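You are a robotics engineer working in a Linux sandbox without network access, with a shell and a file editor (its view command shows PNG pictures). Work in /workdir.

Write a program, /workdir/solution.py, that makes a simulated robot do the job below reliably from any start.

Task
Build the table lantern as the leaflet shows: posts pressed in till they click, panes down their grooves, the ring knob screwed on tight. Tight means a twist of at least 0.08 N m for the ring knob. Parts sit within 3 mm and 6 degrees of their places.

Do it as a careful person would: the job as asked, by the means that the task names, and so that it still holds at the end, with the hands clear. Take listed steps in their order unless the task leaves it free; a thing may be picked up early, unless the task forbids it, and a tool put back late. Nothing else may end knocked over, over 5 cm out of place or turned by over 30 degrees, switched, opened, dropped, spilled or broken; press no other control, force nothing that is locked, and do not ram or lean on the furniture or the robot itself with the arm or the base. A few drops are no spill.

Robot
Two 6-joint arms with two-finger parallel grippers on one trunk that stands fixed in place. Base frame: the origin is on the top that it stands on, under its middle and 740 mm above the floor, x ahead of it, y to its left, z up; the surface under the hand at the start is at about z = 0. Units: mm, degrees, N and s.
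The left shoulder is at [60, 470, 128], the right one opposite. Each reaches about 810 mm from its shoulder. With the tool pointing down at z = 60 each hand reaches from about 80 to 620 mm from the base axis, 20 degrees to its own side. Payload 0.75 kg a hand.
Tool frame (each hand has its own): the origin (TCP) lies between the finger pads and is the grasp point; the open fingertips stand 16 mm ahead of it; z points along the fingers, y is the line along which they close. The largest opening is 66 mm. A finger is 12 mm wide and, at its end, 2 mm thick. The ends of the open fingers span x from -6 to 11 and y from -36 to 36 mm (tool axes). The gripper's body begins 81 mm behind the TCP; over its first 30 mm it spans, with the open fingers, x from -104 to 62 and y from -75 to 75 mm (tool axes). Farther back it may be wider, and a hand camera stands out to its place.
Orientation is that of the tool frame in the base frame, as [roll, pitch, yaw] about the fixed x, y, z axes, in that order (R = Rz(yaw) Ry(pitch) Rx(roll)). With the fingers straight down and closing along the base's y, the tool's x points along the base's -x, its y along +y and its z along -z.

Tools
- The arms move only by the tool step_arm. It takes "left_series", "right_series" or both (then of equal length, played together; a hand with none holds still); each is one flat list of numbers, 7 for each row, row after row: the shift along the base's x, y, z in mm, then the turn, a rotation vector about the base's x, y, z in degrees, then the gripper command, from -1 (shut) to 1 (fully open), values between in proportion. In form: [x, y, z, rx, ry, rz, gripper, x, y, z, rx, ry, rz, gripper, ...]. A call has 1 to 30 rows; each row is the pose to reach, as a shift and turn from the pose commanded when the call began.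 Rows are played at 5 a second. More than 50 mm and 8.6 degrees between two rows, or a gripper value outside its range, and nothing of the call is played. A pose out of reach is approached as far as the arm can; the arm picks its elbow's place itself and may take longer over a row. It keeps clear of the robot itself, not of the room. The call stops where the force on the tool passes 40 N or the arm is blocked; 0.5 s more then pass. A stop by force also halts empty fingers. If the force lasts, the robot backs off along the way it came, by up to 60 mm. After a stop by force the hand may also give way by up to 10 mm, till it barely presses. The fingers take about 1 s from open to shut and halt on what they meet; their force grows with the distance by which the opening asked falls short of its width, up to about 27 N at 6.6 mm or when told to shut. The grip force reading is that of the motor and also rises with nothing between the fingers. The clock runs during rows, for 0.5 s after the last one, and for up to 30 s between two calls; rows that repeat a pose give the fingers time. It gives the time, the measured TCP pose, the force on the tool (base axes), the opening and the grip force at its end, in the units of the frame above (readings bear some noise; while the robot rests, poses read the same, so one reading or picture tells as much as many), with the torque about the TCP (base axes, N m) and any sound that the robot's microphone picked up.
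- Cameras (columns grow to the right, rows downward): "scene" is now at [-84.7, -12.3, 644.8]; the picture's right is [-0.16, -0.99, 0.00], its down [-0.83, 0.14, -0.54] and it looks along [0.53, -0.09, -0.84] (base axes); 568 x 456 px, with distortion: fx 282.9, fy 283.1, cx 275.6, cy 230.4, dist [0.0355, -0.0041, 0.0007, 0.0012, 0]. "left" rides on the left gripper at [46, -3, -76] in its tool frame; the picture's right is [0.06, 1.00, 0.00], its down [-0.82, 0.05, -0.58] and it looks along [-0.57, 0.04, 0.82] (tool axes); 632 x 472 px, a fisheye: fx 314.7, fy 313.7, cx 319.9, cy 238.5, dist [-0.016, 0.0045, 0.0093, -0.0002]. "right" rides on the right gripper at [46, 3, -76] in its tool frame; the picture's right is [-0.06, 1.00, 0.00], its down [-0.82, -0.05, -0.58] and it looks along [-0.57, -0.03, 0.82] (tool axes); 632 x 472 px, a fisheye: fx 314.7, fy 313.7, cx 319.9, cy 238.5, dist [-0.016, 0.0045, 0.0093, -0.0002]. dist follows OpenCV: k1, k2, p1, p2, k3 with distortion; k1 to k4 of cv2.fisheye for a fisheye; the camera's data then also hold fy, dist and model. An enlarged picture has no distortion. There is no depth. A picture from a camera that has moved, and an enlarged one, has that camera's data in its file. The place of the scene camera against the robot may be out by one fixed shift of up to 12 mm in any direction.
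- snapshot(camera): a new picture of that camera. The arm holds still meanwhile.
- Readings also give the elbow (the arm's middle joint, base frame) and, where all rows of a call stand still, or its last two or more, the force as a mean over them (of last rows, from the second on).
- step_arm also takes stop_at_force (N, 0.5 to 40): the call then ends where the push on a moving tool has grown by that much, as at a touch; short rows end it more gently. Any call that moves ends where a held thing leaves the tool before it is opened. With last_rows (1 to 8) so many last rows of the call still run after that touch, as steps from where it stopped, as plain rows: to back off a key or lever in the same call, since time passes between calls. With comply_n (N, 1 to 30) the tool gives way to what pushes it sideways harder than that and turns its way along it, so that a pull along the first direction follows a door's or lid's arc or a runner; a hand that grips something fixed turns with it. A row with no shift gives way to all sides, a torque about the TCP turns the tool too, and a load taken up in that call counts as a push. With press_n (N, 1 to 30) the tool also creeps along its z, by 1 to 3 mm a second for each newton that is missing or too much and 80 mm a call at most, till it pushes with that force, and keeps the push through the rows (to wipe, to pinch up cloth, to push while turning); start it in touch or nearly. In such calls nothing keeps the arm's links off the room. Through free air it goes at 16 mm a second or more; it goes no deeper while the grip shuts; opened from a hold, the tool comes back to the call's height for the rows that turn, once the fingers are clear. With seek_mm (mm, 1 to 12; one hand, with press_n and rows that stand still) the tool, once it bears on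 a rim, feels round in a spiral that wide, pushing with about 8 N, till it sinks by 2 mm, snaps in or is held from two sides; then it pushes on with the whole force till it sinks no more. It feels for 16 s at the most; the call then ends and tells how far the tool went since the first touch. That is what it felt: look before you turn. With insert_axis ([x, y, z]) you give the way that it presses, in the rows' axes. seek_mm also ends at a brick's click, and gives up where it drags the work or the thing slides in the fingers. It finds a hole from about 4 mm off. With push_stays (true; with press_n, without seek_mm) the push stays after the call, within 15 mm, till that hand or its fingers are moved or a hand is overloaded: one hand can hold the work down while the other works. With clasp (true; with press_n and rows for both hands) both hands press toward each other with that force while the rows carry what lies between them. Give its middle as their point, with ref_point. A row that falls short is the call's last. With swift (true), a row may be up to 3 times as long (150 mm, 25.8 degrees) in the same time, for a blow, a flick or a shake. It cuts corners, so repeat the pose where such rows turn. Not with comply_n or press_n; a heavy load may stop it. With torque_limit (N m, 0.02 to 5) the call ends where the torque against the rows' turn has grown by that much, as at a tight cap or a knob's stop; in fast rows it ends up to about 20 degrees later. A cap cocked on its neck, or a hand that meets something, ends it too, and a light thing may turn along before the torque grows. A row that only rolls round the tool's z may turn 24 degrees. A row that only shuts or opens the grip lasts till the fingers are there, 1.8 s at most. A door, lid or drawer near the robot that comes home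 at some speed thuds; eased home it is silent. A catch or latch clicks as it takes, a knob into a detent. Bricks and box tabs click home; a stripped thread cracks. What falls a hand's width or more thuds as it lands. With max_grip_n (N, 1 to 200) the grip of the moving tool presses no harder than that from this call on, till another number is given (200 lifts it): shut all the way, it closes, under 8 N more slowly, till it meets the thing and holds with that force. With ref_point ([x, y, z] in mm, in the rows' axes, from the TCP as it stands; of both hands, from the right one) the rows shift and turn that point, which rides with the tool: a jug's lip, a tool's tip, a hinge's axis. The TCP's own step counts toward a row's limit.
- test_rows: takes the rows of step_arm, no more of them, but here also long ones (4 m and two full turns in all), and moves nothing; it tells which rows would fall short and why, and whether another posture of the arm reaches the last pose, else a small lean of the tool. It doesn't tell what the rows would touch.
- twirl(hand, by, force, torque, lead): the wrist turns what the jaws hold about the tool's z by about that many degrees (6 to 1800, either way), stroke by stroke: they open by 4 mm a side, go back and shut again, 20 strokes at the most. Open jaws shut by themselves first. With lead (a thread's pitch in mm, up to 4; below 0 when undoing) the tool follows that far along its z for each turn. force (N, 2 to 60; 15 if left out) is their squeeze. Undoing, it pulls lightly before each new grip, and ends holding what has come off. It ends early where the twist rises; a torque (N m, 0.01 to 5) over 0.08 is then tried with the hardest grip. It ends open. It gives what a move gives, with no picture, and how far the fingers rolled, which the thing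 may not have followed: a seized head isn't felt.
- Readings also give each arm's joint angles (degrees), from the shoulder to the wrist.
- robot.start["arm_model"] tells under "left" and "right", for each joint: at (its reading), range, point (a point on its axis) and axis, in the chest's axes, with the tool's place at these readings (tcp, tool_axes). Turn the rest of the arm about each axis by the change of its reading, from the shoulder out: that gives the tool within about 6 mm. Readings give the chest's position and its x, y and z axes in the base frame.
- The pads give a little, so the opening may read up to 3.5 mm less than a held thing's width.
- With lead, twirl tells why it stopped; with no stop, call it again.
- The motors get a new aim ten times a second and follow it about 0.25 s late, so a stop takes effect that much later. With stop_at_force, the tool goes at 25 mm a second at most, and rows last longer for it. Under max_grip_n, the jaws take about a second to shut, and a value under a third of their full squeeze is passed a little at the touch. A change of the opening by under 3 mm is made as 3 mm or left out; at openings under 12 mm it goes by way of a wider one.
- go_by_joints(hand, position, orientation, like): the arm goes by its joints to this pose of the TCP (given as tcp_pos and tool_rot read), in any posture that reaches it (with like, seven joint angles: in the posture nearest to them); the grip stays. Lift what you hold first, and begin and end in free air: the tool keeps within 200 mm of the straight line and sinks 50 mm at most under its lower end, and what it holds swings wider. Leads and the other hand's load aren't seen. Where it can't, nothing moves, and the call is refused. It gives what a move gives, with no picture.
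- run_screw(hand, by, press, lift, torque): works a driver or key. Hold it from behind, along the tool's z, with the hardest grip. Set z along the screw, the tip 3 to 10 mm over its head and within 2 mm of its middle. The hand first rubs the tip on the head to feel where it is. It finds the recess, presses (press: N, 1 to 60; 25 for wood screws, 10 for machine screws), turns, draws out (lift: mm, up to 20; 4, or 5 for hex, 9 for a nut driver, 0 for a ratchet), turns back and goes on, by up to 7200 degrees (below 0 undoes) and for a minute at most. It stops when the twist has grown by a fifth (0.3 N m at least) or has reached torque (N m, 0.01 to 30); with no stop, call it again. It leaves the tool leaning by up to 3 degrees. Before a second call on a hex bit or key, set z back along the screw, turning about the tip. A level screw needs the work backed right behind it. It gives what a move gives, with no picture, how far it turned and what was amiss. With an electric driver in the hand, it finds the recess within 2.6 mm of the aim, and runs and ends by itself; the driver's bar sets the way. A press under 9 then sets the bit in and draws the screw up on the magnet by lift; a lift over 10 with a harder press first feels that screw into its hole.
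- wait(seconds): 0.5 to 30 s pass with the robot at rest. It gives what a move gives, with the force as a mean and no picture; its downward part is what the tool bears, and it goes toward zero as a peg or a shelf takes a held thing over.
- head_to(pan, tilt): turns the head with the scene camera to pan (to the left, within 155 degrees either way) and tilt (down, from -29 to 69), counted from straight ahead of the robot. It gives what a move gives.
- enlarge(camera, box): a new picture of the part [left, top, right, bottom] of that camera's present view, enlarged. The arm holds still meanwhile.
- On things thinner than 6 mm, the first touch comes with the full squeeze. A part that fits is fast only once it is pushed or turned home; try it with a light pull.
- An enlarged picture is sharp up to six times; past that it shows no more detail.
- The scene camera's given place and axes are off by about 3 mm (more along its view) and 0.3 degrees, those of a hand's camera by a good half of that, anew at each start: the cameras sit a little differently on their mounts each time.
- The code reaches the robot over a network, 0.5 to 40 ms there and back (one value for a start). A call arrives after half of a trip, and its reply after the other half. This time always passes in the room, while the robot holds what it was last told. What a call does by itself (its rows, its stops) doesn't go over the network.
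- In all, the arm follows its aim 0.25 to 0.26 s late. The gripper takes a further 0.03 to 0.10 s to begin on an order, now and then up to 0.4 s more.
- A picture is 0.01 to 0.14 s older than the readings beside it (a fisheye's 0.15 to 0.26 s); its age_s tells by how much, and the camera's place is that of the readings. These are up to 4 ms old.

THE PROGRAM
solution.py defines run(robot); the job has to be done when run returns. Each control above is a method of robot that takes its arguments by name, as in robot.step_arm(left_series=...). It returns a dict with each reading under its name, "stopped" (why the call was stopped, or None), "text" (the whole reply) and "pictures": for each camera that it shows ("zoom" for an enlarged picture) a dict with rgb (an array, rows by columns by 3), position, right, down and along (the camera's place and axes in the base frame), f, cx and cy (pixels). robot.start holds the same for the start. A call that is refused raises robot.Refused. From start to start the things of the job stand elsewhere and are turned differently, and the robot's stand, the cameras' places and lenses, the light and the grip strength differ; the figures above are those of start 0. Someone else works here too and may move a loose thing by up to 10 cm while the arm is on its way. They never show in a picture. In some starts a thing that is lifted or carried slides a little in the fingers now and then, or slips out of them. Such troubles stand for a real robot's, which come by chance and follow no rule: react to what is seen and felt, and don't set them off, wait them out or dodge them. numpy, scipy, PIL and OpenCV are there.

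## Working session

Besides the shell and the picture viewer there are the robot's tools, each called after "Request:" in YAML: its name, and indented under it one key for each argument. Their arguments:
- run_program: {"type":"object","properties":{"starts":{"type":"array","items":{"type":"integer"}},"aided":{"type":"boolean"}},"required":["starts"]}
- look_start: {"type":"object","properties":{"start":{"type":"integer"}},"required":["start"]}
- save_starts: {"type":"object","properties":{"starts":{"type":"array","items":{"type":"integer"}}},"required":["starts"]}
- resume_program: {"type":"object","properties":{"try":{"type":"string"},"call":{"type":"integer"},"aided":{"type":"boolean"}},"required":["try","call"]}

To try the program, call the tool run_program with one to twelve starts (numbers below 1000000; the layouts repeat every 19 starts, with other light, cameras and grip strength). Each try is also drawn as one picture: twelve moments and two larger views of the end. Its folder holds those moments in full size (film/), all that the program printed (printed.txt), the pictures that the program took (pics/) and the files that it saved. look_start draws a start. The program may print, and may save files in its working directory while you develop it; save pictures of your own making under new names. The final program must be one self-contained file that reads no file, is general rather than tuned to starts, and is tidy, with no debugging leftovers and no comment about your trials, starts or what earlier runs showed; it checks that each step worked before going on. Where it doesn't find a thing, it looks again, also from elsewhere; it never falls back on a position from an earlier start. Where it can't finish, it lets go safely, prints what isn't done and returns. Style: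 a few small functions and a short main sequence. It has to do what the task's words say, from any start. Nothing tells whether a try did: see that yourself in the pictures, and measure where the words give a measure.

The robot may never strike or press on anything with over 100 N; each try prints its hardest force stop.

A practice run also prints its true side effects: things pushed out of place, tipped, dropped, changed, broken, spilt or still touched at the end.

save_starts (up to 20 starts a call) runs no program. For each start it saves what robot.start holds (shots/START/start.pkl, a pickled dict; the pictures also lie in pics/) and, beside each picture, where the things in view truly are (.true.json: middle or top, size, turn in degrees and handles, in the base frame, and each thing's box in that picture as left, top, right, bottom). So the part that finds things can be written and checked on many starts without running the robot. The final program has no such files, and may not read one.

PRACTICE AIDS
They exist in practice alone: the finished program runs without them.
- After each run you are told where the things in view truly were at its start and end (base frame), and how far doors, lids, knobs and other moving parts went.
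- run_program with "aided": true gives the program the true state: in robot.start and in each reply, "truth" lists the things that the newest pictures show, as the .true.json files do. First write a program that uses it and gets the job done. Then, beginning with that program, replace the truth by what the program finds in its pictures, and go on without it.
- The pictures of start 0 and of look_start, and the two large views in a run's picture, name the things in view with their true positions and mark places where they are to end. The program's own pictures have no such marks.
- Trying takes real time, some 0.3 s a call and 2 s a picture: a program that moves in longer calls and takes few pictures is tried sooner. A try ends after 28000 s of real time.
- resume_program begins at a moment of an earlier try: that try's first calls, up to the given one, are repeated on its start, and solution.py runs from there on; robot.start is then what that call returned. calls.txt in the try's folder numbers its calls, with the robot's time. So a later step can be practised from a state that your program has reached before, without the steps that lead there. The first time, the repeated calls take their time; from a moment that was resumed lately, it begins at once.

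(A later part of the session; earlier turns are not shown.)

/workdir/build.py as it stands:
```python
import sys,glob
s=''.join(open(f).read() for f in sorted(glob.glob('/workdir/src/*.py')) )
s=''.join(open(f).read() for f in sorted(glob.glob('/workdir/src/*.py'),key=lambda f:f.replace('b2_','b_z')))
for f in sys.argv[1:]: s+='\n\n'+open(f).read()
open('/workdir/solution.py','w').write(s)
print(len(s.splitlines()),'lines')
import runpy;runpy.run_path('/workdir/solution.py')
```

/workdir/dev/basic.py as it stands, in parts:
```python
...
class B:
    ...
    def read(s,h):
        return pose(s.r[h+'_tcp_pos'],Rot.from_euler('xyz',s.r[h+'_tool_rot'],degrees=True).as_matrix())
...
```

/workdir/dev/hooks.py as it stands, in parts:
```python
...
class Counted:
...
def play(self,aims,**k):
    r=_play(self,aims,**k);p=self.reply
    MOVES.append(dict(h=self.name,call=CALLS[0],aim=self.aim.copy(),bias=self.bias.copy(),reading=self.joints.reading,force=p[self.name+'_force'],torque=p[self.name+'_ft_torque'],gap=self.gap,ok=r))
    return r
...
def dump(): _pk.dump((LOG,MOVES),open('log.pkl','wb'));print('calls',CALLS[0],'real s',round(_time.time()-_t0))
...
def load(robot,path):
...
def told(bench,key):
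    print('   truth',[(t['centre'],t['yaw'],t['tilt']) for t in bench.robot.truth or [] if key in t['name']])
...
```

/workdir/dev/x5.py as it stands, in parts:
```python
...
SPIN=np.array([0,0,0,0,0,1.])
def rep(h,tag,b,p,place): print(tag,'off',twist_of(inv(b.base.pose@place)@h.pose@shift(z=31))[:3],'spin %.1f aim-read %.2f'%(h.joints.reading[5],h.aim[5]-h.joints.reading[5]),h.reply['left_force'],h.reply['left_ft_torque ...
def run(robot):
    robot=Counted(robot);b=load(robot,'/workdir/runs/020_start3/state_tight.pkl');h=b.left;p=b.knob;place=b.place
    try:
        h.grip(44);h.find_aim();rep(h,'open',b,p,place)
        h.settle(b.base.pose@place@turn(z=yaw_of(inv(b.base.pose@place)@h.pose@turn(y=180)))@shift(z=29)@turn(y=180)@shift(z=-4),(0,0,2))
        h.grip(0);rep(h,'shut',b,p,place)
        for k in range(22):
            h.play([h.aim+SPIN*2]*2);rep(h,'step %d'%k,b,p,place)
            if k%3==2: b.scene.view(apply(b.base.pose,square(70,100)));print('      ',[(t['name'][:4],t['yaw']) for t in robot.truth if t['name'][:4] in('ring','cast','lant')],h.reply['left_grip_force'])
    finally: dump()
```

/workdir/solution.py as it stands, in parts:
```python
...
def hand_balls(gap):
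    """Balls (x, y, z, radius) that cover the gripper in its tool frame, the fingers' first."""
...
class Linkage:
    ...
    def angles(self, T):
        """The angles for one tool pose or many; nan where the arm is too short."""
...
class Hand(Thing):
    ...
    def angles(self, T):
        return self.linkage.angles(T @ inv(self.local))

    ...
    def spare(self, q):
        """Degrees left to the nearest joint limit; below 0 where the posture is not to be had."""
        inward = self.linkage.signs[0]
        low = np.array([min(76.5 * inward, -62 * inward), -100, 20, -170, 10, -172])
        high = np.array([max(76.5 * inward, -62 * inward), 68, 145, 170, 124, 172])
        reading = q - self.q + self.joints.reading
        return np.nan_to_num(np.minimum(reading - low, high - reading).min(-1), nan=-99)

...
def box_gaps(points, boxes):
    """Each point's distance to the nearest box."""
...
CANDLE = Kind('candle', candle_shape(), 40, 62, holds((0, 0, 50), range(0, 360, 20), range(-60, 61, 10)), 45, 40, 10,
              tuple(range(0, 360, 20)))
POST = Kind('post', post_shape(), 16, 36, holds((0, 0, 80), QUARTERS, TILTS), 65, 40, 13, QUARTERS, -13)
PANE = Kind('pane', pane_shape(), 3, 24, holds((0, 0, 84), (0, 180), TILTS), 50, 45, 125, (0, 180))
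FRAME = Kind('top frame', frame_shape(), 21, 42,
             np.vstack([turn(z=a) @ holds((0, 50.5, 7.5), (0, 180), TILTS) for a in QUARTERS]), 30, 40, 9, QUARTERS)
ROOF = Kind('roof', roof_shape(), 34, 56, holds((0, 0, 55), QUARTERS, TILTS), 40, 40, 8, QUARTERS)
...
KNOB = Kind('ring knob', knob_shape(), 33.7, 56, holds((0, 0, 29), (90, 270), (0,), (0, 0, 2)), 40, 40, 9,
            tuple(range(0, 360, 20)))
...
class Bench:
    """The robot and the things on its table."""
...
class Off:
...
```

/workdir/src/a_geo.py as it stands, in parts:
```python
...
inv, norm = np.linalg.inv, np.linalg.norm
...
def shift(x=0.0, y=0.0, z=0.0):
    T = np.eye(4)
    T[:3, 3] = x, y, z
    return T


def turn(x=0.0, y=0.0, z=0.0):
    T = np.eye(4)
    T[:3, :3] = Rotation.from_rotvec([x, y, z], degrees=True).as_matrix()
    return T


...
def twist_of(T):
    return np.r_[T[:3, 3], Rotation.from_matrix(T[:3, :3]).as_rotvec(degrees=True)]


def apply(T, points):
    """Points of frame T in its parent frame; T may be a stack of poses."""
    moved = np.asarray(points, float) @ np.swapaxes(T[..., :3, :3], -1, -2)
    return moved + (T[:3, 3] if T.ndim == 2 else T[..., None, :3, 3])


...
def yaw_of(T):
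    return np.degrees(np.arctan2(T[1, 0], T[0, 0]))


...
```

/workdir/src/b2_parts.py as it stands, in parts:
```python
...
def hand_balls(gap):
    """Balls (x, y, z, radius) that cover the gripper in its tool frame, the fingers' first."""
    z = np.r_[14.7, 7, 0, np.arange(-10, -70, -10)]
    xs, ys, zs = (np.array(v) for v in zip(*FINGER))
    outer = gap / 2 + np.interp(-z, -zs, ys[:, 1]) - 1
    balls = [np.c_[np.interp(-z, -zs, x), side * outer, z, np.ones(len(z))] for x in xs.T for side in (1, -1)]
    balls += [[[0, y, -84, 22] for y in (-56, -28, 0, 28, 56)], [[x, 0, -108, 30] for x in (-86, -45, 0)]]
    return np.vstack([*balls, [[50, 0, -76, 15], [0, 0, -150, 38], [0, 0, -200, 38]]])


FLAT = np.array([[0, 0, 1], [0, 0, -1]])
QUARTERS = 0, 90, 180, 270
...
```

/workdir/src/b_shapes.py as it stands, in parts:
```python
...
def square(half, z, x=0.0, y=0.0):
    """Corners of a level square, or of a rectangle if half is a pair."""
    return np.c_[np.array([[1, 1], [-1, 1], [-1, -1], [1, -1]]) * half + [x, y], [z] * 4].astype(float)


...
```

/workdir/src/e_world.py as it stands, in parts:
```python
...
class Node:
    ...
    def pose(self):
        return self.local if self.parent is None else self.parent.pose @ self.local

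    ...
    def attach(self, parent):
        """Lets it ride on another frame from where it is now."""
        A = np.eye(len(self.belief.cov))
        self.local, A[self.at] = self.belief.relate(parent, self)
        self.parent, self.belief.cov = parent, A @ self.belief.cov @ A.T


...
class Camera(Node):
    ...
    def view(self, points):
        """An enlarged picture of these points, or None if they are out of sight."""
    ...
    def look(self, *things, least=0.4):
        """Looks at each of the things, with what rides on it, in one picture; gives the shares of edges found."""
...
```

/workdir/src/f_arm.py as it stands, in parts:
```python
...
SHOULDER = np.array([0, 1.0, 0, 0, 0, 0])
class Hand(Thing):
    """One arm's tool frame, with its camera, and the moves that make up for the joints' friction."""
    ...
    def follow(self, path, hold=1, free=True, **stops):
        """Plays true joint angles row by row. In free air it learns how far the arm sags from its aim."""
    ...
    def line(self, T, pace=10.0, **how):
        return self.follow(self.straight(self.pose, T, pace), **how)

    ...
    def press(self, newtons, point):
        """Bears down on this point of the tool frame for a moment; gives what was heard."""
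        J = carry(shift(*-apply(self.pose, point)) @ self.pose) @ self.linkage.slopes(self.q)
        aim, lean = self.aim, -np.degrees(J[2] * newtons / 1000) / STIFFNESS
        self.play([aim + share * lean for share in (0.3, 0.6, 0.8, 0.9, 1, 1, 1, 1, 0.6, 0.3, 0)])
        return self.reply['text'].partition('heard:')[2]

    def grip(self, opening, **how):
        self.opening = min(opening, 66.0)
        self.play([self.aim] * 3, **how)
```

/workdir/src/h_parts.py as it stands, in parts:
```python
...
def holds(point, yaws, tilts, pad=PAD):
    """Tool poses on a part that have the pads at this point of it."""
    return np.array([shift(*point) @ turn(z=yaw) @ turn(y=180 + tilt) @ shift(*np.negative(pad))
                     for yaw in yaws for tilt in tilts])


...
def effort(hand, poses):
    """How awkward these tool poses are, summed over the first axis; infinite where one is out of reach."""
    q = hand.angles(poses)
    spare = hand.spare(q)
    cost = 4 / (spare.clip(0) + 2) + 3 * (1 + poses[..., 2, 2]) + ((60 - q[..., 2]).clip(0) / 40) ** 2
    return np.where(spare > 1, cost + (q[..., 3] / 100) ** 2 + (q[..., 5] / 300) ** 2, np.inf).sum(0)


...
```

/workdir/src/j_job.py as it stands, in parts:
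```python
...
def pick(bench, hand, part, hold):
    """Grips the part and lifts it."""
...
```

Request:
resume_program:
  try: "020_start3"
  call: 372
  aided: true

```text
start 3: the program ran to its end; ended at 544 s after 35 calls; force stops 0; side effects: ln ring is still touched; picture: runs/021_start3/film.png
truly, at the start (base frame, mm): cast lantern base middle [212.0, 26.0, 17.0], turned 39.0 degrees; snowflake pane middle [383.0, 376.0, 64.0], turned -9.0 degrees; snowflake pane middle [375.0, 326.0, 64.0], turned -9.0 degrees; snowflake pane middle [367.0, 277.0, 64.0], turned -9.0 degrees; snowflake pane middle [359.0, 228.0, 64.0], turned -9.0 degrees; beeswax candle middle [195.0, -303.0, 35.0], turned 161.0 degrees; top frame middle [139.0, -179.0, 6.0], turned -176.0 degrees; lantern roof middle [375.0, -184.0, 38.0], turned -60.0 degrees; corner post middle [196.0, 308.0, 76.0], turned -124.0 degrees; corner post middle [168.0, 266.0, 76.0], turned -124.0 degrees; corner post middle [141.0, 225.0, 76.0], turned -124.0 degrees; corner post middle [113.0, 183.0, 76.0], turned -124.0 degrees; ring knob middle [392.0, -331.0, 8.0], turned 67.0 degrees; pane board middle [371.0, 300.0, 13.0], turned -99.0 degrees; lantern leaflet middle [581.0, 10.0, 133.0], turned -89.0 degrees; post board middle [154.0, 246.0, 11.0], turned -124.0 degrees
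truly, at the end (base frame, mm): cast lantern base middle [212.0, 26.0, 17.0], turned 39.0 degrees; snowflake pane middle [180.0, 64.0, 81.0], turned 39.0 degrees; snowflake pane middle [375.0, 326.0, 64.0], turned -9.0 degrees; snowflake pane middle [367.0, 277.0, 64.0], turned -9.0 degrees; snowflake pane middle [359.0, 228.0, 64.0], turned -9.0 degrees; top frame middle [211.0, 26.0, 145.0], turned 129.0 degrees; lantern roof middle [211.0, 27.0, 182.0], turned 39.0 degrees; corner post middle [219.0, 97.0, 79.0], turned -51.0 degrees; corner post middle [282.0, 19.0, 79.0], turned -51.0 degrees; corner post middle [141.0, 33.0, 79.0], turned -141.0 degrees; corner post middle [205.0, -44.0, 79.0], turned -140.0 degrees; ring knob middle [210.0, 28.0, 235.0], turned 155.0 degrees; post board middle [154.0, 247.0, 11.0], turned -124.0 degrees; pane board middle [371.0, 300.0, 13.0], turned -99.0 degrees; lantern leaflet middle [581.0, 10.0, 133.0], turned -89.0 degrees
ff [0.7 0.2 1.4] spin 89.2 aim-read 0.53 [0.8, -3.9, 1.7] [0.04, 0.11, 0.07] 5.0
step 2 off [0.7 0.  1.5] spin 91.2 aim-read 0.53 [1.1, -2.9, -0.9] [0.04, -0.03, 0.07] 5.0
       [('cast', 39.0), ('lant', 39.0), ('ring', -166.0), ('lant', -89.0)] 32.9
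step 3 off [ 0.7 -0.   1.4] spin 93.1 aim-read 0.64 [1.5, -3.4, 1.4] [0.05, 0.09, 0.07] 5.0
step 4 off [0.4 0.6 1.6] spin 95.2 aim-read 0.53 [1.4, 0.2, 0.2] [-0.11, -0.09, 0.09] 5.0
step 5 off [0.6 0.5 1.7] spin 97.2 aim-read 0.54 [1.2, -2.3, 0.1] [0.01, 0.04, 0.06] 5.0
       [('cast', 39.0), ('lant', 39.0), ('ring', -172.0), ('lant', -89.0)] 32.7
step 6 off [0.6 0.2 1.7] spin 99.1 aim-read 0.55 [1.6, -4.6, 0.5] [0.07, -0.07, 0.05] 5.0
step 7 off [0.6 1.  1.8] spin 101.4 aim-read 0.34 [-0.1, -0.2, 0.9] [-0.08, -0.08, 0.04] 5.0
step 8 off [0.4 0.9 1.9] spin 103.4 aim-read 0.30 [0.6, -1.5, 1.0] [0.01, -0.08, 0.03] 5.0
       [('cast', 39.0), ('lant', 39.0), ('ring', -179.0), ('lant', -89.0)] 33.1
step 9 off [0.7 0.9 2. ] spin 105.2 aim-read 0.45 [0.0, -1.3, 0.6] [-0.02, -0.07, 0.03] 5.0
step 10 off [0.3 0.8 2.1] spin 107.6 aim-read 0.11 [0.6, 0.0, -0.6] [-0.09, -0.13, 0.1] 5.0
step 11 off [0.5 0.9 2.1] spin 109.2 aim-read 0.45 [-0.3, -2.1, -0.6] [0.02, 0.05, 0.07] 5.0
       [('cast', 39.0), ('lant', 39.0), ('ring', 175.0), ('lant', -89.0)] 33.3
step 12 off [0.5 0.7 2.2] spin 111.6 aim-read 0.11 [-0.6, -1.9, 0.2] [0.0, 0.07, 0.07] 5.0
step 13 off [0.5 0.7 2.3] spin 113.3 aim-read 0.42 [0.2, -1.6, 0.0] [0.02, 0.03, 0.06] 5.0
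step 14 off [0.6 0.5 2.3] spin 115.5 aim-read 0.22 [1.4, -2.3, 0.1] [0.0, 0.06, 0.06] 5.0
       [('cast', 39.0), ('lant', 39.0), ('ring', 169.0), ('lant', -89.0)] 33.2
step 15 off [0.5 0.4 2.4] spin 117.3 aim-read 0.43 [0.9, -4.0, -0.1] [0.0, 0.04, 0.05] 5.0
step 16 off [0.3 1.4 2.5] spin 119.5 aim-read 0.23 [0.9, -0.2, 0.0] [-0.14, -0.01, 0.04] 5.0
step 17 off [0.  1.2 2.5] spin 121.3 aim-read 0.44 [1.0, -1.1, -0.8] [0.05, -0.03, 0.06] 5.0
       [('cast', 39.0), ('lant', 39.0), ('ring', 163.0), ('lant', -89.0)] 33.1
step 18 off [0.5 0.6 2.4] spin 123.4 aim-read 0.34 [-0.3, -3.2, -0.9] [0.03, 0.05, 0.04] 5.0
step 19 off [-0.1  1.8  3.3] spin 125.4 aim-read 0.29 [-0.8, 2.4, -0.2] [-0.08, 0.01, 0.03] 5.0
step 20 off [-0.4  1.7  3.4] spin 127.3 aim-read 0.35 [-0.3, 0.2, -0.3] [-0.01, -0.1, 0.05] 5.0
       [('cast', 39.0), ('lant', 39.0), ('ring', 157.0), ('lant', -89.0)] 32.8
step 21 off [-0.1  1.3  3.5] spin 129.5 aim-read 0.20 [0.3, -0.3, -0.5] [-0.01, 0.0, 0.03] 5.0
calls 407 real s 278
```

```bash
cd /workdir && python3 - <<'E'
s=open('dev/x5.py').read()
i=s.index("        for k in range(22)")
s=s[:i]+'''        def tell(): b.scene.view(apply(b.base.pose,square(70,100)));print('      ',[(t['name'][:4],t['yaw'],t['centre'][2]) for t in robot.truth if t['name'][:6] in('ring k','cast l') or 'roof' in t['name']],h.reply['left_grip_force'])
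        h.follow([h.q+0.2*SHOULDER],free=False);n=0
        for k in range(70):
            if h.joints.reading[5]>140:
                h.grip(44);h.play([h.aim-SPIN*a for a in np.r_[np.linspace(22.5,180,8),180]]);h.grip(0);tell()
            step=3 if n else 12
            h.play([h.aim+SPIN*step*a for a in(.5,1)])
            if abs(h.reply['left_ft_torque'][2])>.11 or n:
                n+=1;rep(h,'step %d'%k,b,p,place)
                if n%3==1:tell()
            if n>16:break
    finally: dump()
'''
open('dev/x5.py','w').write(s)
E
python3 build.py dev/hooks.py dev/x5.py
```

```text
1224 lines
```

Request:
resume_program:
  try: "020_start3"
  call: 372
  aided: true

```text
start 3: the program ran to its end; ended at 568 s after 54 calls; force stops 0; side effects: ln ring is still touched; picture: runs/022_start3/film.png
truly, at the start (base frame, mm): cast lantern base middle [212.0, 26.0, 17.0], turned 39.0 degrees; snowflake pane middle [383.0, 376.0, 64.0], turned -9.0 degrees; snowflake pane middle [375.0, 326.0, 64.0], turned -9.0 degrees; snowflake pane middle [367.0, 277.0, 64.0], turned -9.0 degrees; snowflake pane middle [359.0, 228.0, 64.0], turned -9.0 degrees; beeswax candle middle [195.0, -303.0, 35.0], turned 161.0 degrees; top frame middle [139.0, -179.0, 6.0], turned -176.0 degrees; lantern roof middle [375.0, -184.0, 38.0], turned -60.0 degrees; corner post middle [196.0, 308.0, 76.0], turned -124.0 degrees; corner post middle [168.0, 266.0, 76.0], turned -124.0 degrees; corner post middle [141.0, 225.0, 76.0], turned -124.0 degrees; corner post middle [113.0, 183.0, 76.0], turned -124.0 degrees; ring knob middle [392.0, -331.0, 8.0], turned 67.0 degrees; pane board middle [371.0, 300.0, 13.0], turned -99.0 degrees; lantern leaflet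 middle [581.0, 10.0, 133.0], turned -89.0 degrees; post board middle [154.0, 246.0, 11.0], turned -124.0 degrees
truly, at the end (base frame, mm): cast lantern base middle [213.0, 26.0, 17.0], turned 37.0 degrees; snowflake pane middle [183.0, 66.0, 81.0], turned 37.0 degrees; snowflake pane middle [375.0, 326.0, 64.0], turned -9.0 degrees; snowflake pane middle [367.0, 277.0, 64.0], turned -9.0 degrees; snowflake pane middle [359.0, 228.0, 64.0], turned -9.0 degrees; beeswax candle middle [213.0, 26.0, 59.0], turned 96.0 degrees; top frame middle [213.0, 26.0, 145.0], turned 126.0 degrees; lantern roof middle [214.0, 26.0, 181.0], turned 35.0 degrees; corner post middle [224.0, 96.0, 79.0], turned -54.0 degrees; corner post middle [283.0, 16.0, 79.0], turned -54.0 degrees; corner post middle [143.0, 37.0, 79.0], turned -143.0 degrees; corner post middle [203.0, -44.0, 79.0], turned -143.0 degrees; ring knob middle [214.0, 26.0, 233.0], turned -15.0 degrees; post board middle [154.0, 247.0, 11.0], turned -124.0 degrees; pane board middle [371.0, 300.0, 13.0], turned -99.0 degrees; lantern leaflet middle [581.0, 10.0, 133.0], turned -89.0 degrees
open off [2.8 2.  1. ] spin 86.5 aim-read -0.02 [-0.4, 0.2, 0.2] [-0.01, 0.04, -0.01] 43.9
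shut off [0.3 0.  1.5] spin 85.9 aim-read -0.17 [0.1, -0.6, -0.1] [-0.01, -0.04, -0.03] 5.0
       [('cast', 39.0, 17.0), ('lant', 39.0, 181.0), ('ring', 139.0, 233.0)] 32.8
step 16 off [ 0.6 -0.3  0.1] spin 109.1 aim-read 0.62 [0.2, 1.9, 2.6] [0.03, 0.0, 0.2] 5.0
       [('cast', 39.0, 17.0), ('lant', 38.0, 181.0), ('ring', -4.0, 232.0)] 33.0
step 17 off [ 0.6 -0.3  0.1] spin 112.2 aim-read 0.52 [-0.6, 1.9, 3.9] [0.04, -0.02, 0.19] 5.0
step 18 off [ 0.7 -0.3  0.1] spin 115.0 aim-read 0.73 [-1.1, -0.6, 8.6] [0.07, 0.03, 0.21] 5.0
step 19 off [ 0.7 -0.2  0.1] spin 117.9 aim-read 0.78 [0.3, 1.9, 0.9] [-0.08, -0.03, 0.29] 5.2
       [('cast', 39.0, 17.0), ('lant', 38.0, 181.0), ('ring', -12.0, 232.0)] 33.4
step 20 off [0.8 0.1 0.1] spin 120.4 aim-read 1.32 [-0.9, -0.1, 1.2] [-0.13, 0.01, 0.43] 5.6
step 21 off [1.  0.2 0.1] spin 123.4 aim-read 1.26 [-1.2, 3.0, -0.4] [-0.16, -0.04, 0.48] 5.9
step 22 off [1.2 0.4 0.1] spin 126.4 aim-read 1.34 [-1.0, 2.5, 1.0] [-0.08, -0.03, 0.55] 6.7
       [('cast', 39.0, 17.0), ('lant', 38.0, 181.0), ('ring', -12.0, 232.0)] 32.4
step 23 off [1.5 0.5 0. ] spin 129.5 aim-read 1.23 [-0.5, 2.3, 3.4] [-0.08, 0.04, 0.53] 7.4
step 24 off [1.8 0.7 0. ] spin 132.4 aim-read 1.31 [-0.6, 0.9, 2.2] [-0.07, 0.01, 0.63] 7.9
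step 25 off [2.2 1.  0. ] spin 135.1 aim-read 1.63 [-0.4, 2.3, 1.1] [0.02, -0.08, 0.77] 8.6
       [('cast', 39.0, 17.0), ('lant', 38.0, 181.0), ('ring', -12.0, 232.0)] 32.8
step 26 off [2.5 1.1 0. ] spin 137.9 aim-read 1.81 [-0.5, 2.3, 2.2] [0.34, 0.0, 0.93] 9.7
step 27 off [2.6 1.1 0.2] spin 140.6 aim-read 2.10 [-1.4, 2.0, 1.1] [0.39, -0.03, 1.02] 10.8
       [('cast', 39.0, 17.0), ('lant', 38.0, 181.0), ('ring', -12.0, 232.0)] 32.7
step 28 off [ 1.4 -1.  -1.1] spin -36.7 aim-read 2.43 [-1.0, -1.1, 4.2] [-0.53, 0.07, 1.2] 12.4
       [('cast', 39.0, 17.0), ('lant', 38.0, 181.0), ('ring', -12.0, 232.0)] 33.3
step 29 off [ 2.2 -1.1 -1.1] spin -33.8 aim-read 2.52 [-0.5, -0.8, 3.5] [-0.54, -0.08, 1.17] 13.3
step 30 off [ 2.4 -0.9 -1. ] spin -30.9 aim-read 2.59 [-2.0, 2.3, -1.3] [-0.53, 0.0, 1.14] 14.2
step 31 off [ 2.6 -0.7 -0.9] spin -27.6 aim-read 2.32 [-1.5, 2.4, 1.5] [-0.49, -0.17, 1.05] 15.5
       [('cast', 37.0, 17.0), ('lant', 35.0, 181.0), ('ring', -15.0, 233.0)] 33.2
step 32 off [ 2.  -0.5 -0.9] spin -24.1 aim-read 1.78 [-1.9, 1.3, 2.8] [-0.42, -0.02, 0.88] 16.7
calls 426 real s 179
```

```bash
cd /workdir
python3 - <<'E'
s=open('dev/x5.py').read()
i=s.index("def run")
s=s[:i]+'''def run(robot):
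    robot=Counted(robot);b=load(robot,'/workdir/runs/014_start3/state_survey.pkl');h=b.left;p=b.base
    try:
        goal=shift(285,25,0)@turn(z=yaw_of(p.pose)-40)
        c=effort(h,np.array([p.pose@p.kind.holds,goal@p.kind.holds]));hold=p.kind.holds[c.argmin()]
        pick(b,h,p,hold)
        def rep(tag): print(tag,twist_of(p.pose),h.reply['left_force'],h.reply['left_ft_torque'],h.gap)
        T=p.pose
        for z in (3,6,9,12):
            h.line(shift(z=z)@T@inv(p.local),3,free=False,hold=3);rep('up %d'%z)
        h.line(T@inv(p.local),3,free=False);rep('down')
        h.line(goal@inv(p.local),6,free=False);rep('dragged')
        h.camera.look(p);rep('seen');b.scene.look(p);rep('seen')
        h.line(h.pose,free=False);rep('relaxed')
        h.grip(66);p.attach(None);h.line(h.pose@shift(z=-40));b.scene.look(p);rep('end');told(b,'cast')
    finally: dump()
'''
open('dev/x5.py','w').write(s)
E
python3 build.py dev/hooks.py dev/x5.py
```

```text
1222 lines
```

Request:
resume_program:
  try: "014_start3"
  call: 23
  aided: true

```text
start 3: the program ran to its end; ended at 69 s after 21 calls; force stops 0; side effects: none; picture: runs/023_start3/film.png
truly, at the start (base frame, mm): cast lantern base middle [212.0, 26.0, 17.0], turned 39.0 degrees; snowflake pane middle [383.0, 376.0, 64.0], turned -9.0 degrees; snowflake pane middle [375.0, 326.0, 64.0], turned -9.0 degrees; snowflake pane middle [367.0, 277.0, 64.0], turned -9.0 degrees; snowflake pane middle [359.0, 228.0, 64.0], turned -9.0 degrees; beeswax candle middle [195.0, -303.0, 35.0], turned 161.0 degrees; top frame middle [139.0, -179.0, 6.0], turned -176.0 degrees; lantern roof middle [375.0, -184.0, 38.0], turned -60.0 degrees; corner post middle [196.0, 308.0, 76.0], turned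 -124.0 degrees; corner post middle [168.0, 266.0, 76.0], turned -124.0 degrees; corner post middle [141.0, 225.0, 76.0], turned -124.0 degrees; corner post middle [113.0, 183.0, 76.0], turned -124.0 degrees; ring knob middle [392.0, -331.0, 8.0], turned 67.0 degrees; pane board middle [371.0, 300.0, 13.0], turned -99.0 degrees; lantern leaflet middle [581.0, 10.0, 133.0], turned -89.0 degrees; post board middle [154.0, 246.0, 11.0], turned -124.0 degrees
truly, at the end (base frame, mm): cast lantern base middle [225.0, 25.0, 17.0], turned 30.0 degrees; snowflake pane middle [383.0, 376.0, 64.0], turned -9.0 degrees; snowflake pane middle [375.0, 326.0, 64.0], turned -9.0 degrees; snowflake pane middle [367.0, 277.0, 64.0], turned -9.0 degrees; snowflake pane middle [359.0, 228.0, 64.0], turned -9.0 degrees; beeswax candle middle [195.0, -303.0, 35.0], turned 161.0 degrees; top frame middle [139.0, -179.0, 6.0], turned -176.0 degrees; lantern roof middle [375.0, -184.0, 38.0], turned -60.0 degrees; corner post middle [196.0, 308.0, 76.0], turned -124.0 degrees; corner post middle [168.0, 266.0, 76.0], turned -124.0 degrees; corner post middle [141.0, 225.0, 76.0], turned -124.0 degrees; corner post middle [113.0, 183.0, 76.0], turned -124.0 degrees; ring knob middle [392.0, -331.0, 8.0], turned 67.0 degrees; post board middle [154.0, 246.0, 11.0], turned -124.0 degrees; pane board middle [371.0, 300.0, 13.0], turned -99.0 degrees; lantern leaflet middle [581.0, 10.0, 133.0], turned -89.0 degrees
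  [000 c25] left>base 0.85 n686 d[-1.7 -2.2  2.6 -0.4  0.4  0.6] chi3 sd[0.2 0.2 0.4 0.4 0.3 0.2]
  [001 c28] left>base 0.85 n670 d[-0.3  0.4 -0.3  0.1  0.2  0. ] chi1 sd[0.1 0.2 0.3 0.3 0.3 0.1]
gap 48.8 hold error [-0.6 -0.2  0.7  0.3 -0.2  0. ]
held [ -1.    0.   40.8  44.1 164.7   3.8]
  [002 c32] left>base 0.85 n625 d[0.4 0.2 0.4 0.3 0.1 0. ] chi1 sd[0.2 0.2 0.3 0.4 0.4 0.2]
held [ -1.2   0.3  40.4  44.2 164.8   3.4] [1.6, 0.9, 7.0]
up 3 [211.6  25.4   0.2  -0.1   0.2  39.6] [1.4, -3.2, -7.1] [0.28, 0.09, 0.08] 48.8
up 6 [211.6  25.4   0.2  -0.1   0.2  39.5] [1.4, -3.7, -12.3] [-0.05, -0.01, 0.09] 48.8
up 9 [211.1  27.    0.4   0.3   0.1  39.5] [0.5, -2.5, -11.8] [-0.1, -0.17, -0.01] 48.8
up 12 [209.2  30.1   1.    1.2   0.3  39.5] [-0.3, 1.0, -13.8] [-0.12, -0.05, -0.05] 48.8
down [209.2  29.2   1.1   0.8   0.3  39.6] [-0.4, 6.2, 12.0] [0.23, 0.13, -0.31] 48.8
   !! step_arm stopped in row 17 (left hand): the held thing left the tool; the commanded pose is now the measured one []
dragged [264.1  24.8  -0.6  -0.2   0.1  10.9] [3.4, 0.2, 3.3] [0.14, -0.08, -0.03] 0.0
  [003 c39] left>base 0.02 n587 d[0.  0.2 0.1 0.  0.1 0. ] chi1 sd[0.2 0.2 0.3 0.4 0.4 0.2]
seen [264.3  24.6  -0.8  -0.2   0.1  10.9] [3.4, 0.2, 3.3] [0.14, -0.08, -0.03] 0.0
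  [004 c40] scene>base 0.05 n705 d[ 1.6  1.6  0.3 -0.2  0.4  0.1] chi5 sd[1.2 1.2 1.5 0.5 0.5 0.4]
seen [264.3  24.6  -0.8  -0.2   0.1  10.9] [3.4, 0.2, 3.3] [0.14, -0.08, -0.03] 0.0
relaxed [262.8  23.2  -0.7  -0.4   0.1  10.7] [2.9, -0.9, 3.3] [0.03, 0.0, -0.05] 0.0
  [005 c44] scene>base 0.02 n809 d[-0.  -1.4  0.8 -0.2 -0.   0.3] chi2 sd[1.2 1.2 1.5 0.5 0.5 0.4]
end [254.9  18.1   0.2  -1.    0.5  10.3] [-0.5, 0.3, -1.3] [-0.04, -0.03, -0.06] 66.1
   truth [([225.0, 25.0, 17.0], 30.0, 0)]
calls 44 real s 92
```

```bash
cd /workdir && cat > /tmp/o.py <<'E'
exec(open('/workdir/solution.py').read())
import warnings;warnings.simplefilter('ignore')
boxes=[(shift(x,y,24)@m,h) for x,y,_ in square(50,0) for m,h in POST.shape.boxes]+[(shift(z=24)@m,h) for m,h in CANDLE.shape.boxes]
for z in (70,77,84,95,104):
  o=[]
  for t in range(0,55,5):
    r=[]
    for sg in (1,-1):
      T=shift(0,50,24)@holds((0,0,z),(0,),(sg*t,))[0];c=[]
      for g in(3,24):
        B=hand_balls(g);c.append((box_gaps(apply(T,B[:,:3]),boxes)-B[:,3]).min())
      r.append(min(c))
    o.append('%d:%.0f/%.0f'%(t,*r))
  print(z,*o)
b=Bench(Off(3));h=b.left;K=h.linkage;print(K.upper,K.fore,K.hand,K.crank,K.low,K.high)
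for z in(235,245,255):
  print(z,[(d,round(float(h.spare(h.angles(shift(60+d*.5,470-d*.866,z)@turn(y=180)))),1)) for d in range(470,540,10)])
E
python3 /tmp/o.py
```

```text
70 0:15/15 5:15/13 10:15/9 15:14/7 20:13/7 25:8/10 30:3/7 35:-1/3 40:-4/-1 45:-4/-4 50:-1/-3
77 0:18/18 5:18/18 10:18/15 15:17/12 20:15/11 25:14/12 30:10/14 35:6/10 40:3/5 45:1/2 50:1/1
84 0:21/21 5:21/21 10:20/20 15:17/19 20:15/17 25:14/16 30:13/15 35:13/14 40:9/12 45:6/9 50:5/6
95 0:28/28 5:25/27 10:22/26 15:20/24 20:17/21 25:16/19 30:14/17 35:13/15 40:12/13 45:11/13 50:11/12
104 0:30/30 5:28/30 10:26/29 15:23/27 20:21/24 25:18/22 30:16/19 35:14/17 40:12/15 45:11/14 50:11/13
305.9010787820141 299.98943314723607 199.7435856291761 11.233647386885492 [-175. -104.    2. -175. -105. -175.] [175.  70. 178. 175. 126. 175.]
235 [(470, 16.5), (480, 16.5), (490, 16.5), (500, 16.5), (510, 12.9), (520, 0.9), (530, -99.0)]
245 [(470, 16.5), (480, 16.5), (490, 16.5), (500, 14.1), (510, 6.7), (520, -99.0), (530, -99.0)]
255 [(470, 16.5), (480, 16.5), (490, 14.0), (500, 10.6), (510, -5.8), (520, -99.0), (530, -99.0)]
```

```bash
cd /workdir && python3 - <<'E'
s=open('src/b2_parts.py').read()
s=s.replace('''    outer = gap / 2 + np.interp(-z, -zs, ys[:, 1]) - 1
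    balls = [np.c_[np.interp(-z, -zs, x), side * outer, z, np.ones(len(z))] for x in xs.T for side in (1, -1)]
''','''    balls = [np.c_[np.interp(-z, -zs, x), side * (gap / 2 + np.interp(-z, -zs, y)), z, 0 * z]
             for x in xs.T for y in ys.T for side in (1, -1)]
''')
s=s.replace("np.r_[14.7, 7, 0,","np.r_[15.7, 8, 0,")
open('src/b2_parts.py','w').write(s)
E
python3 build.py dev/hooks.py; python3 /tmp/o.py | head -5
cat > /tmp/o2.py <<'E'
exec(open('/workdir/solution.py').read())
import warnings;warnings.simplefilter('ignore')
b=Bench(Off(3));L,R=b.hands
X,Y=np.arange(420,159,-20),np.arange(200,-121,-20)
P=np.array([[[shift(x,y)@turn(z=a) for a in range(0,90,10)] for y in Y] for x in X])
def cost(h,kind,place,H):
    T=np.array([place@turn(z=a)@k for a in kind.turns[:4] for k in H])
    A=P[...,None,:,:]@T
    return effort(h,np.array([shift(z=kind.entry+5)@A,A])).min(-1)
H=holds((0,0,84),(0,),range(-30,31,10))
pane=np.max([cost(L,PANE,turn(z=a)@shift(0,50,24),H) for a in QUARTERS],0)
kl,kr=(cost(h,KNOB,shift(z=210),holds((0,0,29),(0,),(0,),(0,0,5))) for h in(L,R))
fr=cost(R,FRAME,shift(z=140),holds((0,50.5,7.5),(0,180),range(-40,41,10)));ro=cost(R,ROOF,shift(z=144),holds((0,0,55),(0,),range(-40,41,10)))
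ca=cost(R,CANDLE,shift(z=24),holds((0,0,50),range(0,90,20),range(-50,51,10)))
def show(n,C):
    print(n,' '.join('%4d'%y for y in Y))
    for x,r in zip(X,C): print(x,' '.join('   .' if not v else '%4d'%v for v in r))
show('pan',(pane<99).sum(-1))
show('all',((pane<99)&(np.minimum(kl,kr)<99)&(fr<99)&(ro<99)&(ca<99)).sum(-1))
show('kno',(kl<99).any(-1)*1+(kr<99).any(-1)*2+10*(fr<99).any(-1)+100*(ro<99).any(-1))
E
python3 /tmp/o2.py
```

```text
1194 lines
70 0:16/16 5:15/13 10:9/9 15:5/7 20:2/5 25:-2/1 30:-2/-2 35:-2/-2 40:-4/-2 45:-4/-4 50:-2/-3
77 0:18/18 5:17/18 10:12/15 15:6/12 20:2/8 25:-1/3 30:-2/2 35:-2/-1 40:-2/-2 45:-2/-2 50:-2/-2
84 0:21/21 5:20/21 10:15/20 15:11/17 20:7/12 25:4/7 30:1/3 35:-2/0 40:-2/-2 45:-2/-2 50:-2/-2
95 0:27/27 5:24/27 10:21/26 15:17/22 20:12/18 25:7/13 30:3/8 35:2/4 40:1/2 45:-1/2 50:-2/-1
104 0:30/30 5:28/31 10:25/29 15:21/26 20:17/23 25:13/19 30:10/15 35:7/12 40:4/7 45:2/4 50:-1/2
pan  200  180  160  140  120  100   80   60   40   20    0  -20  -40  -60  -80 -100 -120
420    9    9    8    7    5    4    3    1    .    .    .    .    .    .    .    .    .
400    9    9    9    9    7    5    4    2    1    .    .    .    .    .    .    .    .
380    9    9    9    9    8    6    5    4    2    1    .    .    .    .    .    .    .
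360    9    9    9    9    9    8    6    5    3    1    .    .    .    .    .    .    .
340    9    9    9    9    9    9    7    6    4    3    1    .    .    .    .    .    .
320    9    9    9    9    9    9    9    7    6    4    2    .    .    .    .    .    .
300    9    9    9    9    9    9    9    8    6    4    3    .    .    .    .    .    .
280    9    9    9    9    9    9    9    9    7    4    2    1    .    .    .    .    .
260    9    9    9    9    9    9    9    9    8    5    2    .    .    .    .    .    .
240    9    9    9    9    9    9    9    9    9    5    .    .    .    .    .    .    .
220    9    9    9    9    9    9    9    9    9    2    .    .    .    .    .    .    .
200    9    9    9    9    9    9    7    6    6    .    .    .    .    .    .    .    .
180    9    9    7    7    7    6    4    3    3    .    .    .    .    .    .    .    .
160    6    7    6    5    4    4    3    2    .    .    .    .    .    .    .    .    .
all  200  180  160  140  120  100   80   60   40   20    0  -20  -40  -60  -80 -100 -120
420    .    .    .    .    .    .    .    .    .    .    .    .    .    .    .    .    .
400    .    .    .    .    2    3    .    .    .    .    .    .    .    .    .    .    .
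380    .    .    .    1    4    4    5    .    .    .    .    .    .    .    .    .    .
360    .    .    .    4    7    8    6    .    .    .    .    .    .    .    .    .    .
340    .    .    .    6    8    9    7    6    .    .    .    .    .    .    .    .    .
320    .    .    4    7    8    9    9    7    6    .    .    .    .    .    .    .    .
300    .    .    5    7    8    9    9    8    6    .    .    .    .    .    .    .    .
280    .    2    5    7    9    9    9    9    7    4    .    1    .    .    .    .    .
260    .    3    5    6    8    9    9    9    8    5    .    .    .    .    .    .    .
240    .    2    5    6    6    8    9    9    9    5    .    .    .    .    .    .    .
220    .    3    4    5    6    8    8    9    9    2    .    .    .    .    .    .    .
200    1    2    4    4    5    7    6    5    6    .    .    .    .    .    .    .    .
180    .    1    1    2    4    3    2    2    3    .    .    .    .    .    .    .    .
160    .    .    .    1    1    2    .    .    .    .    .    .    .    .    .    .    .
kno  200  180  160  140  120  100   80   60   40   20    0  -20  -40  -60  -80 -100 -120
420    1    1    1   11   11  110  110  110  110  110  110  110  110  110  110  110  112
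400    1    1   11   11  111  111  110  110  110  110  110  110  110  110  110  112  112
380    1    1   11  111  111  111  111  110  110  110  110  110  110  110  112  112  112
360    1   11   11  111  111  111  111  110  110  110  110  110  110  110  112  112  112
340    1   11   11  111  111  111  111  111  110  110  110  110  110  112  112  112  112
320   11   11  111  111  111  111  111  111  111  110  110  110  112  112  112  112  112
300   11   11  111  111  111  111  111  111  111  110  110  110  112  112  112  112  112
280   11  111  111  111  111  111  111  111  111  111  110  112  112  112  112  112  112
260   11  111  111  111  111  111  111  111  111  111  110  112  112  112  112  112  112
240   11  111  111  111  111  111  111  111  111  111  113  112  112  112  112  112  112
220   11  111  111  111  111  111  111  111  111  111  113  112  112  112  112  112  112
200  111  111  111  111  111  111  111  111  111  111  113  112  112  112  112  112  112
180   11  111  111  111  111  111  111  111  111  111  110  112  112  112  112  112  112
160   11  111  111  111  111  111  110  110  110  110  110  110  110  110  110  112  112
```

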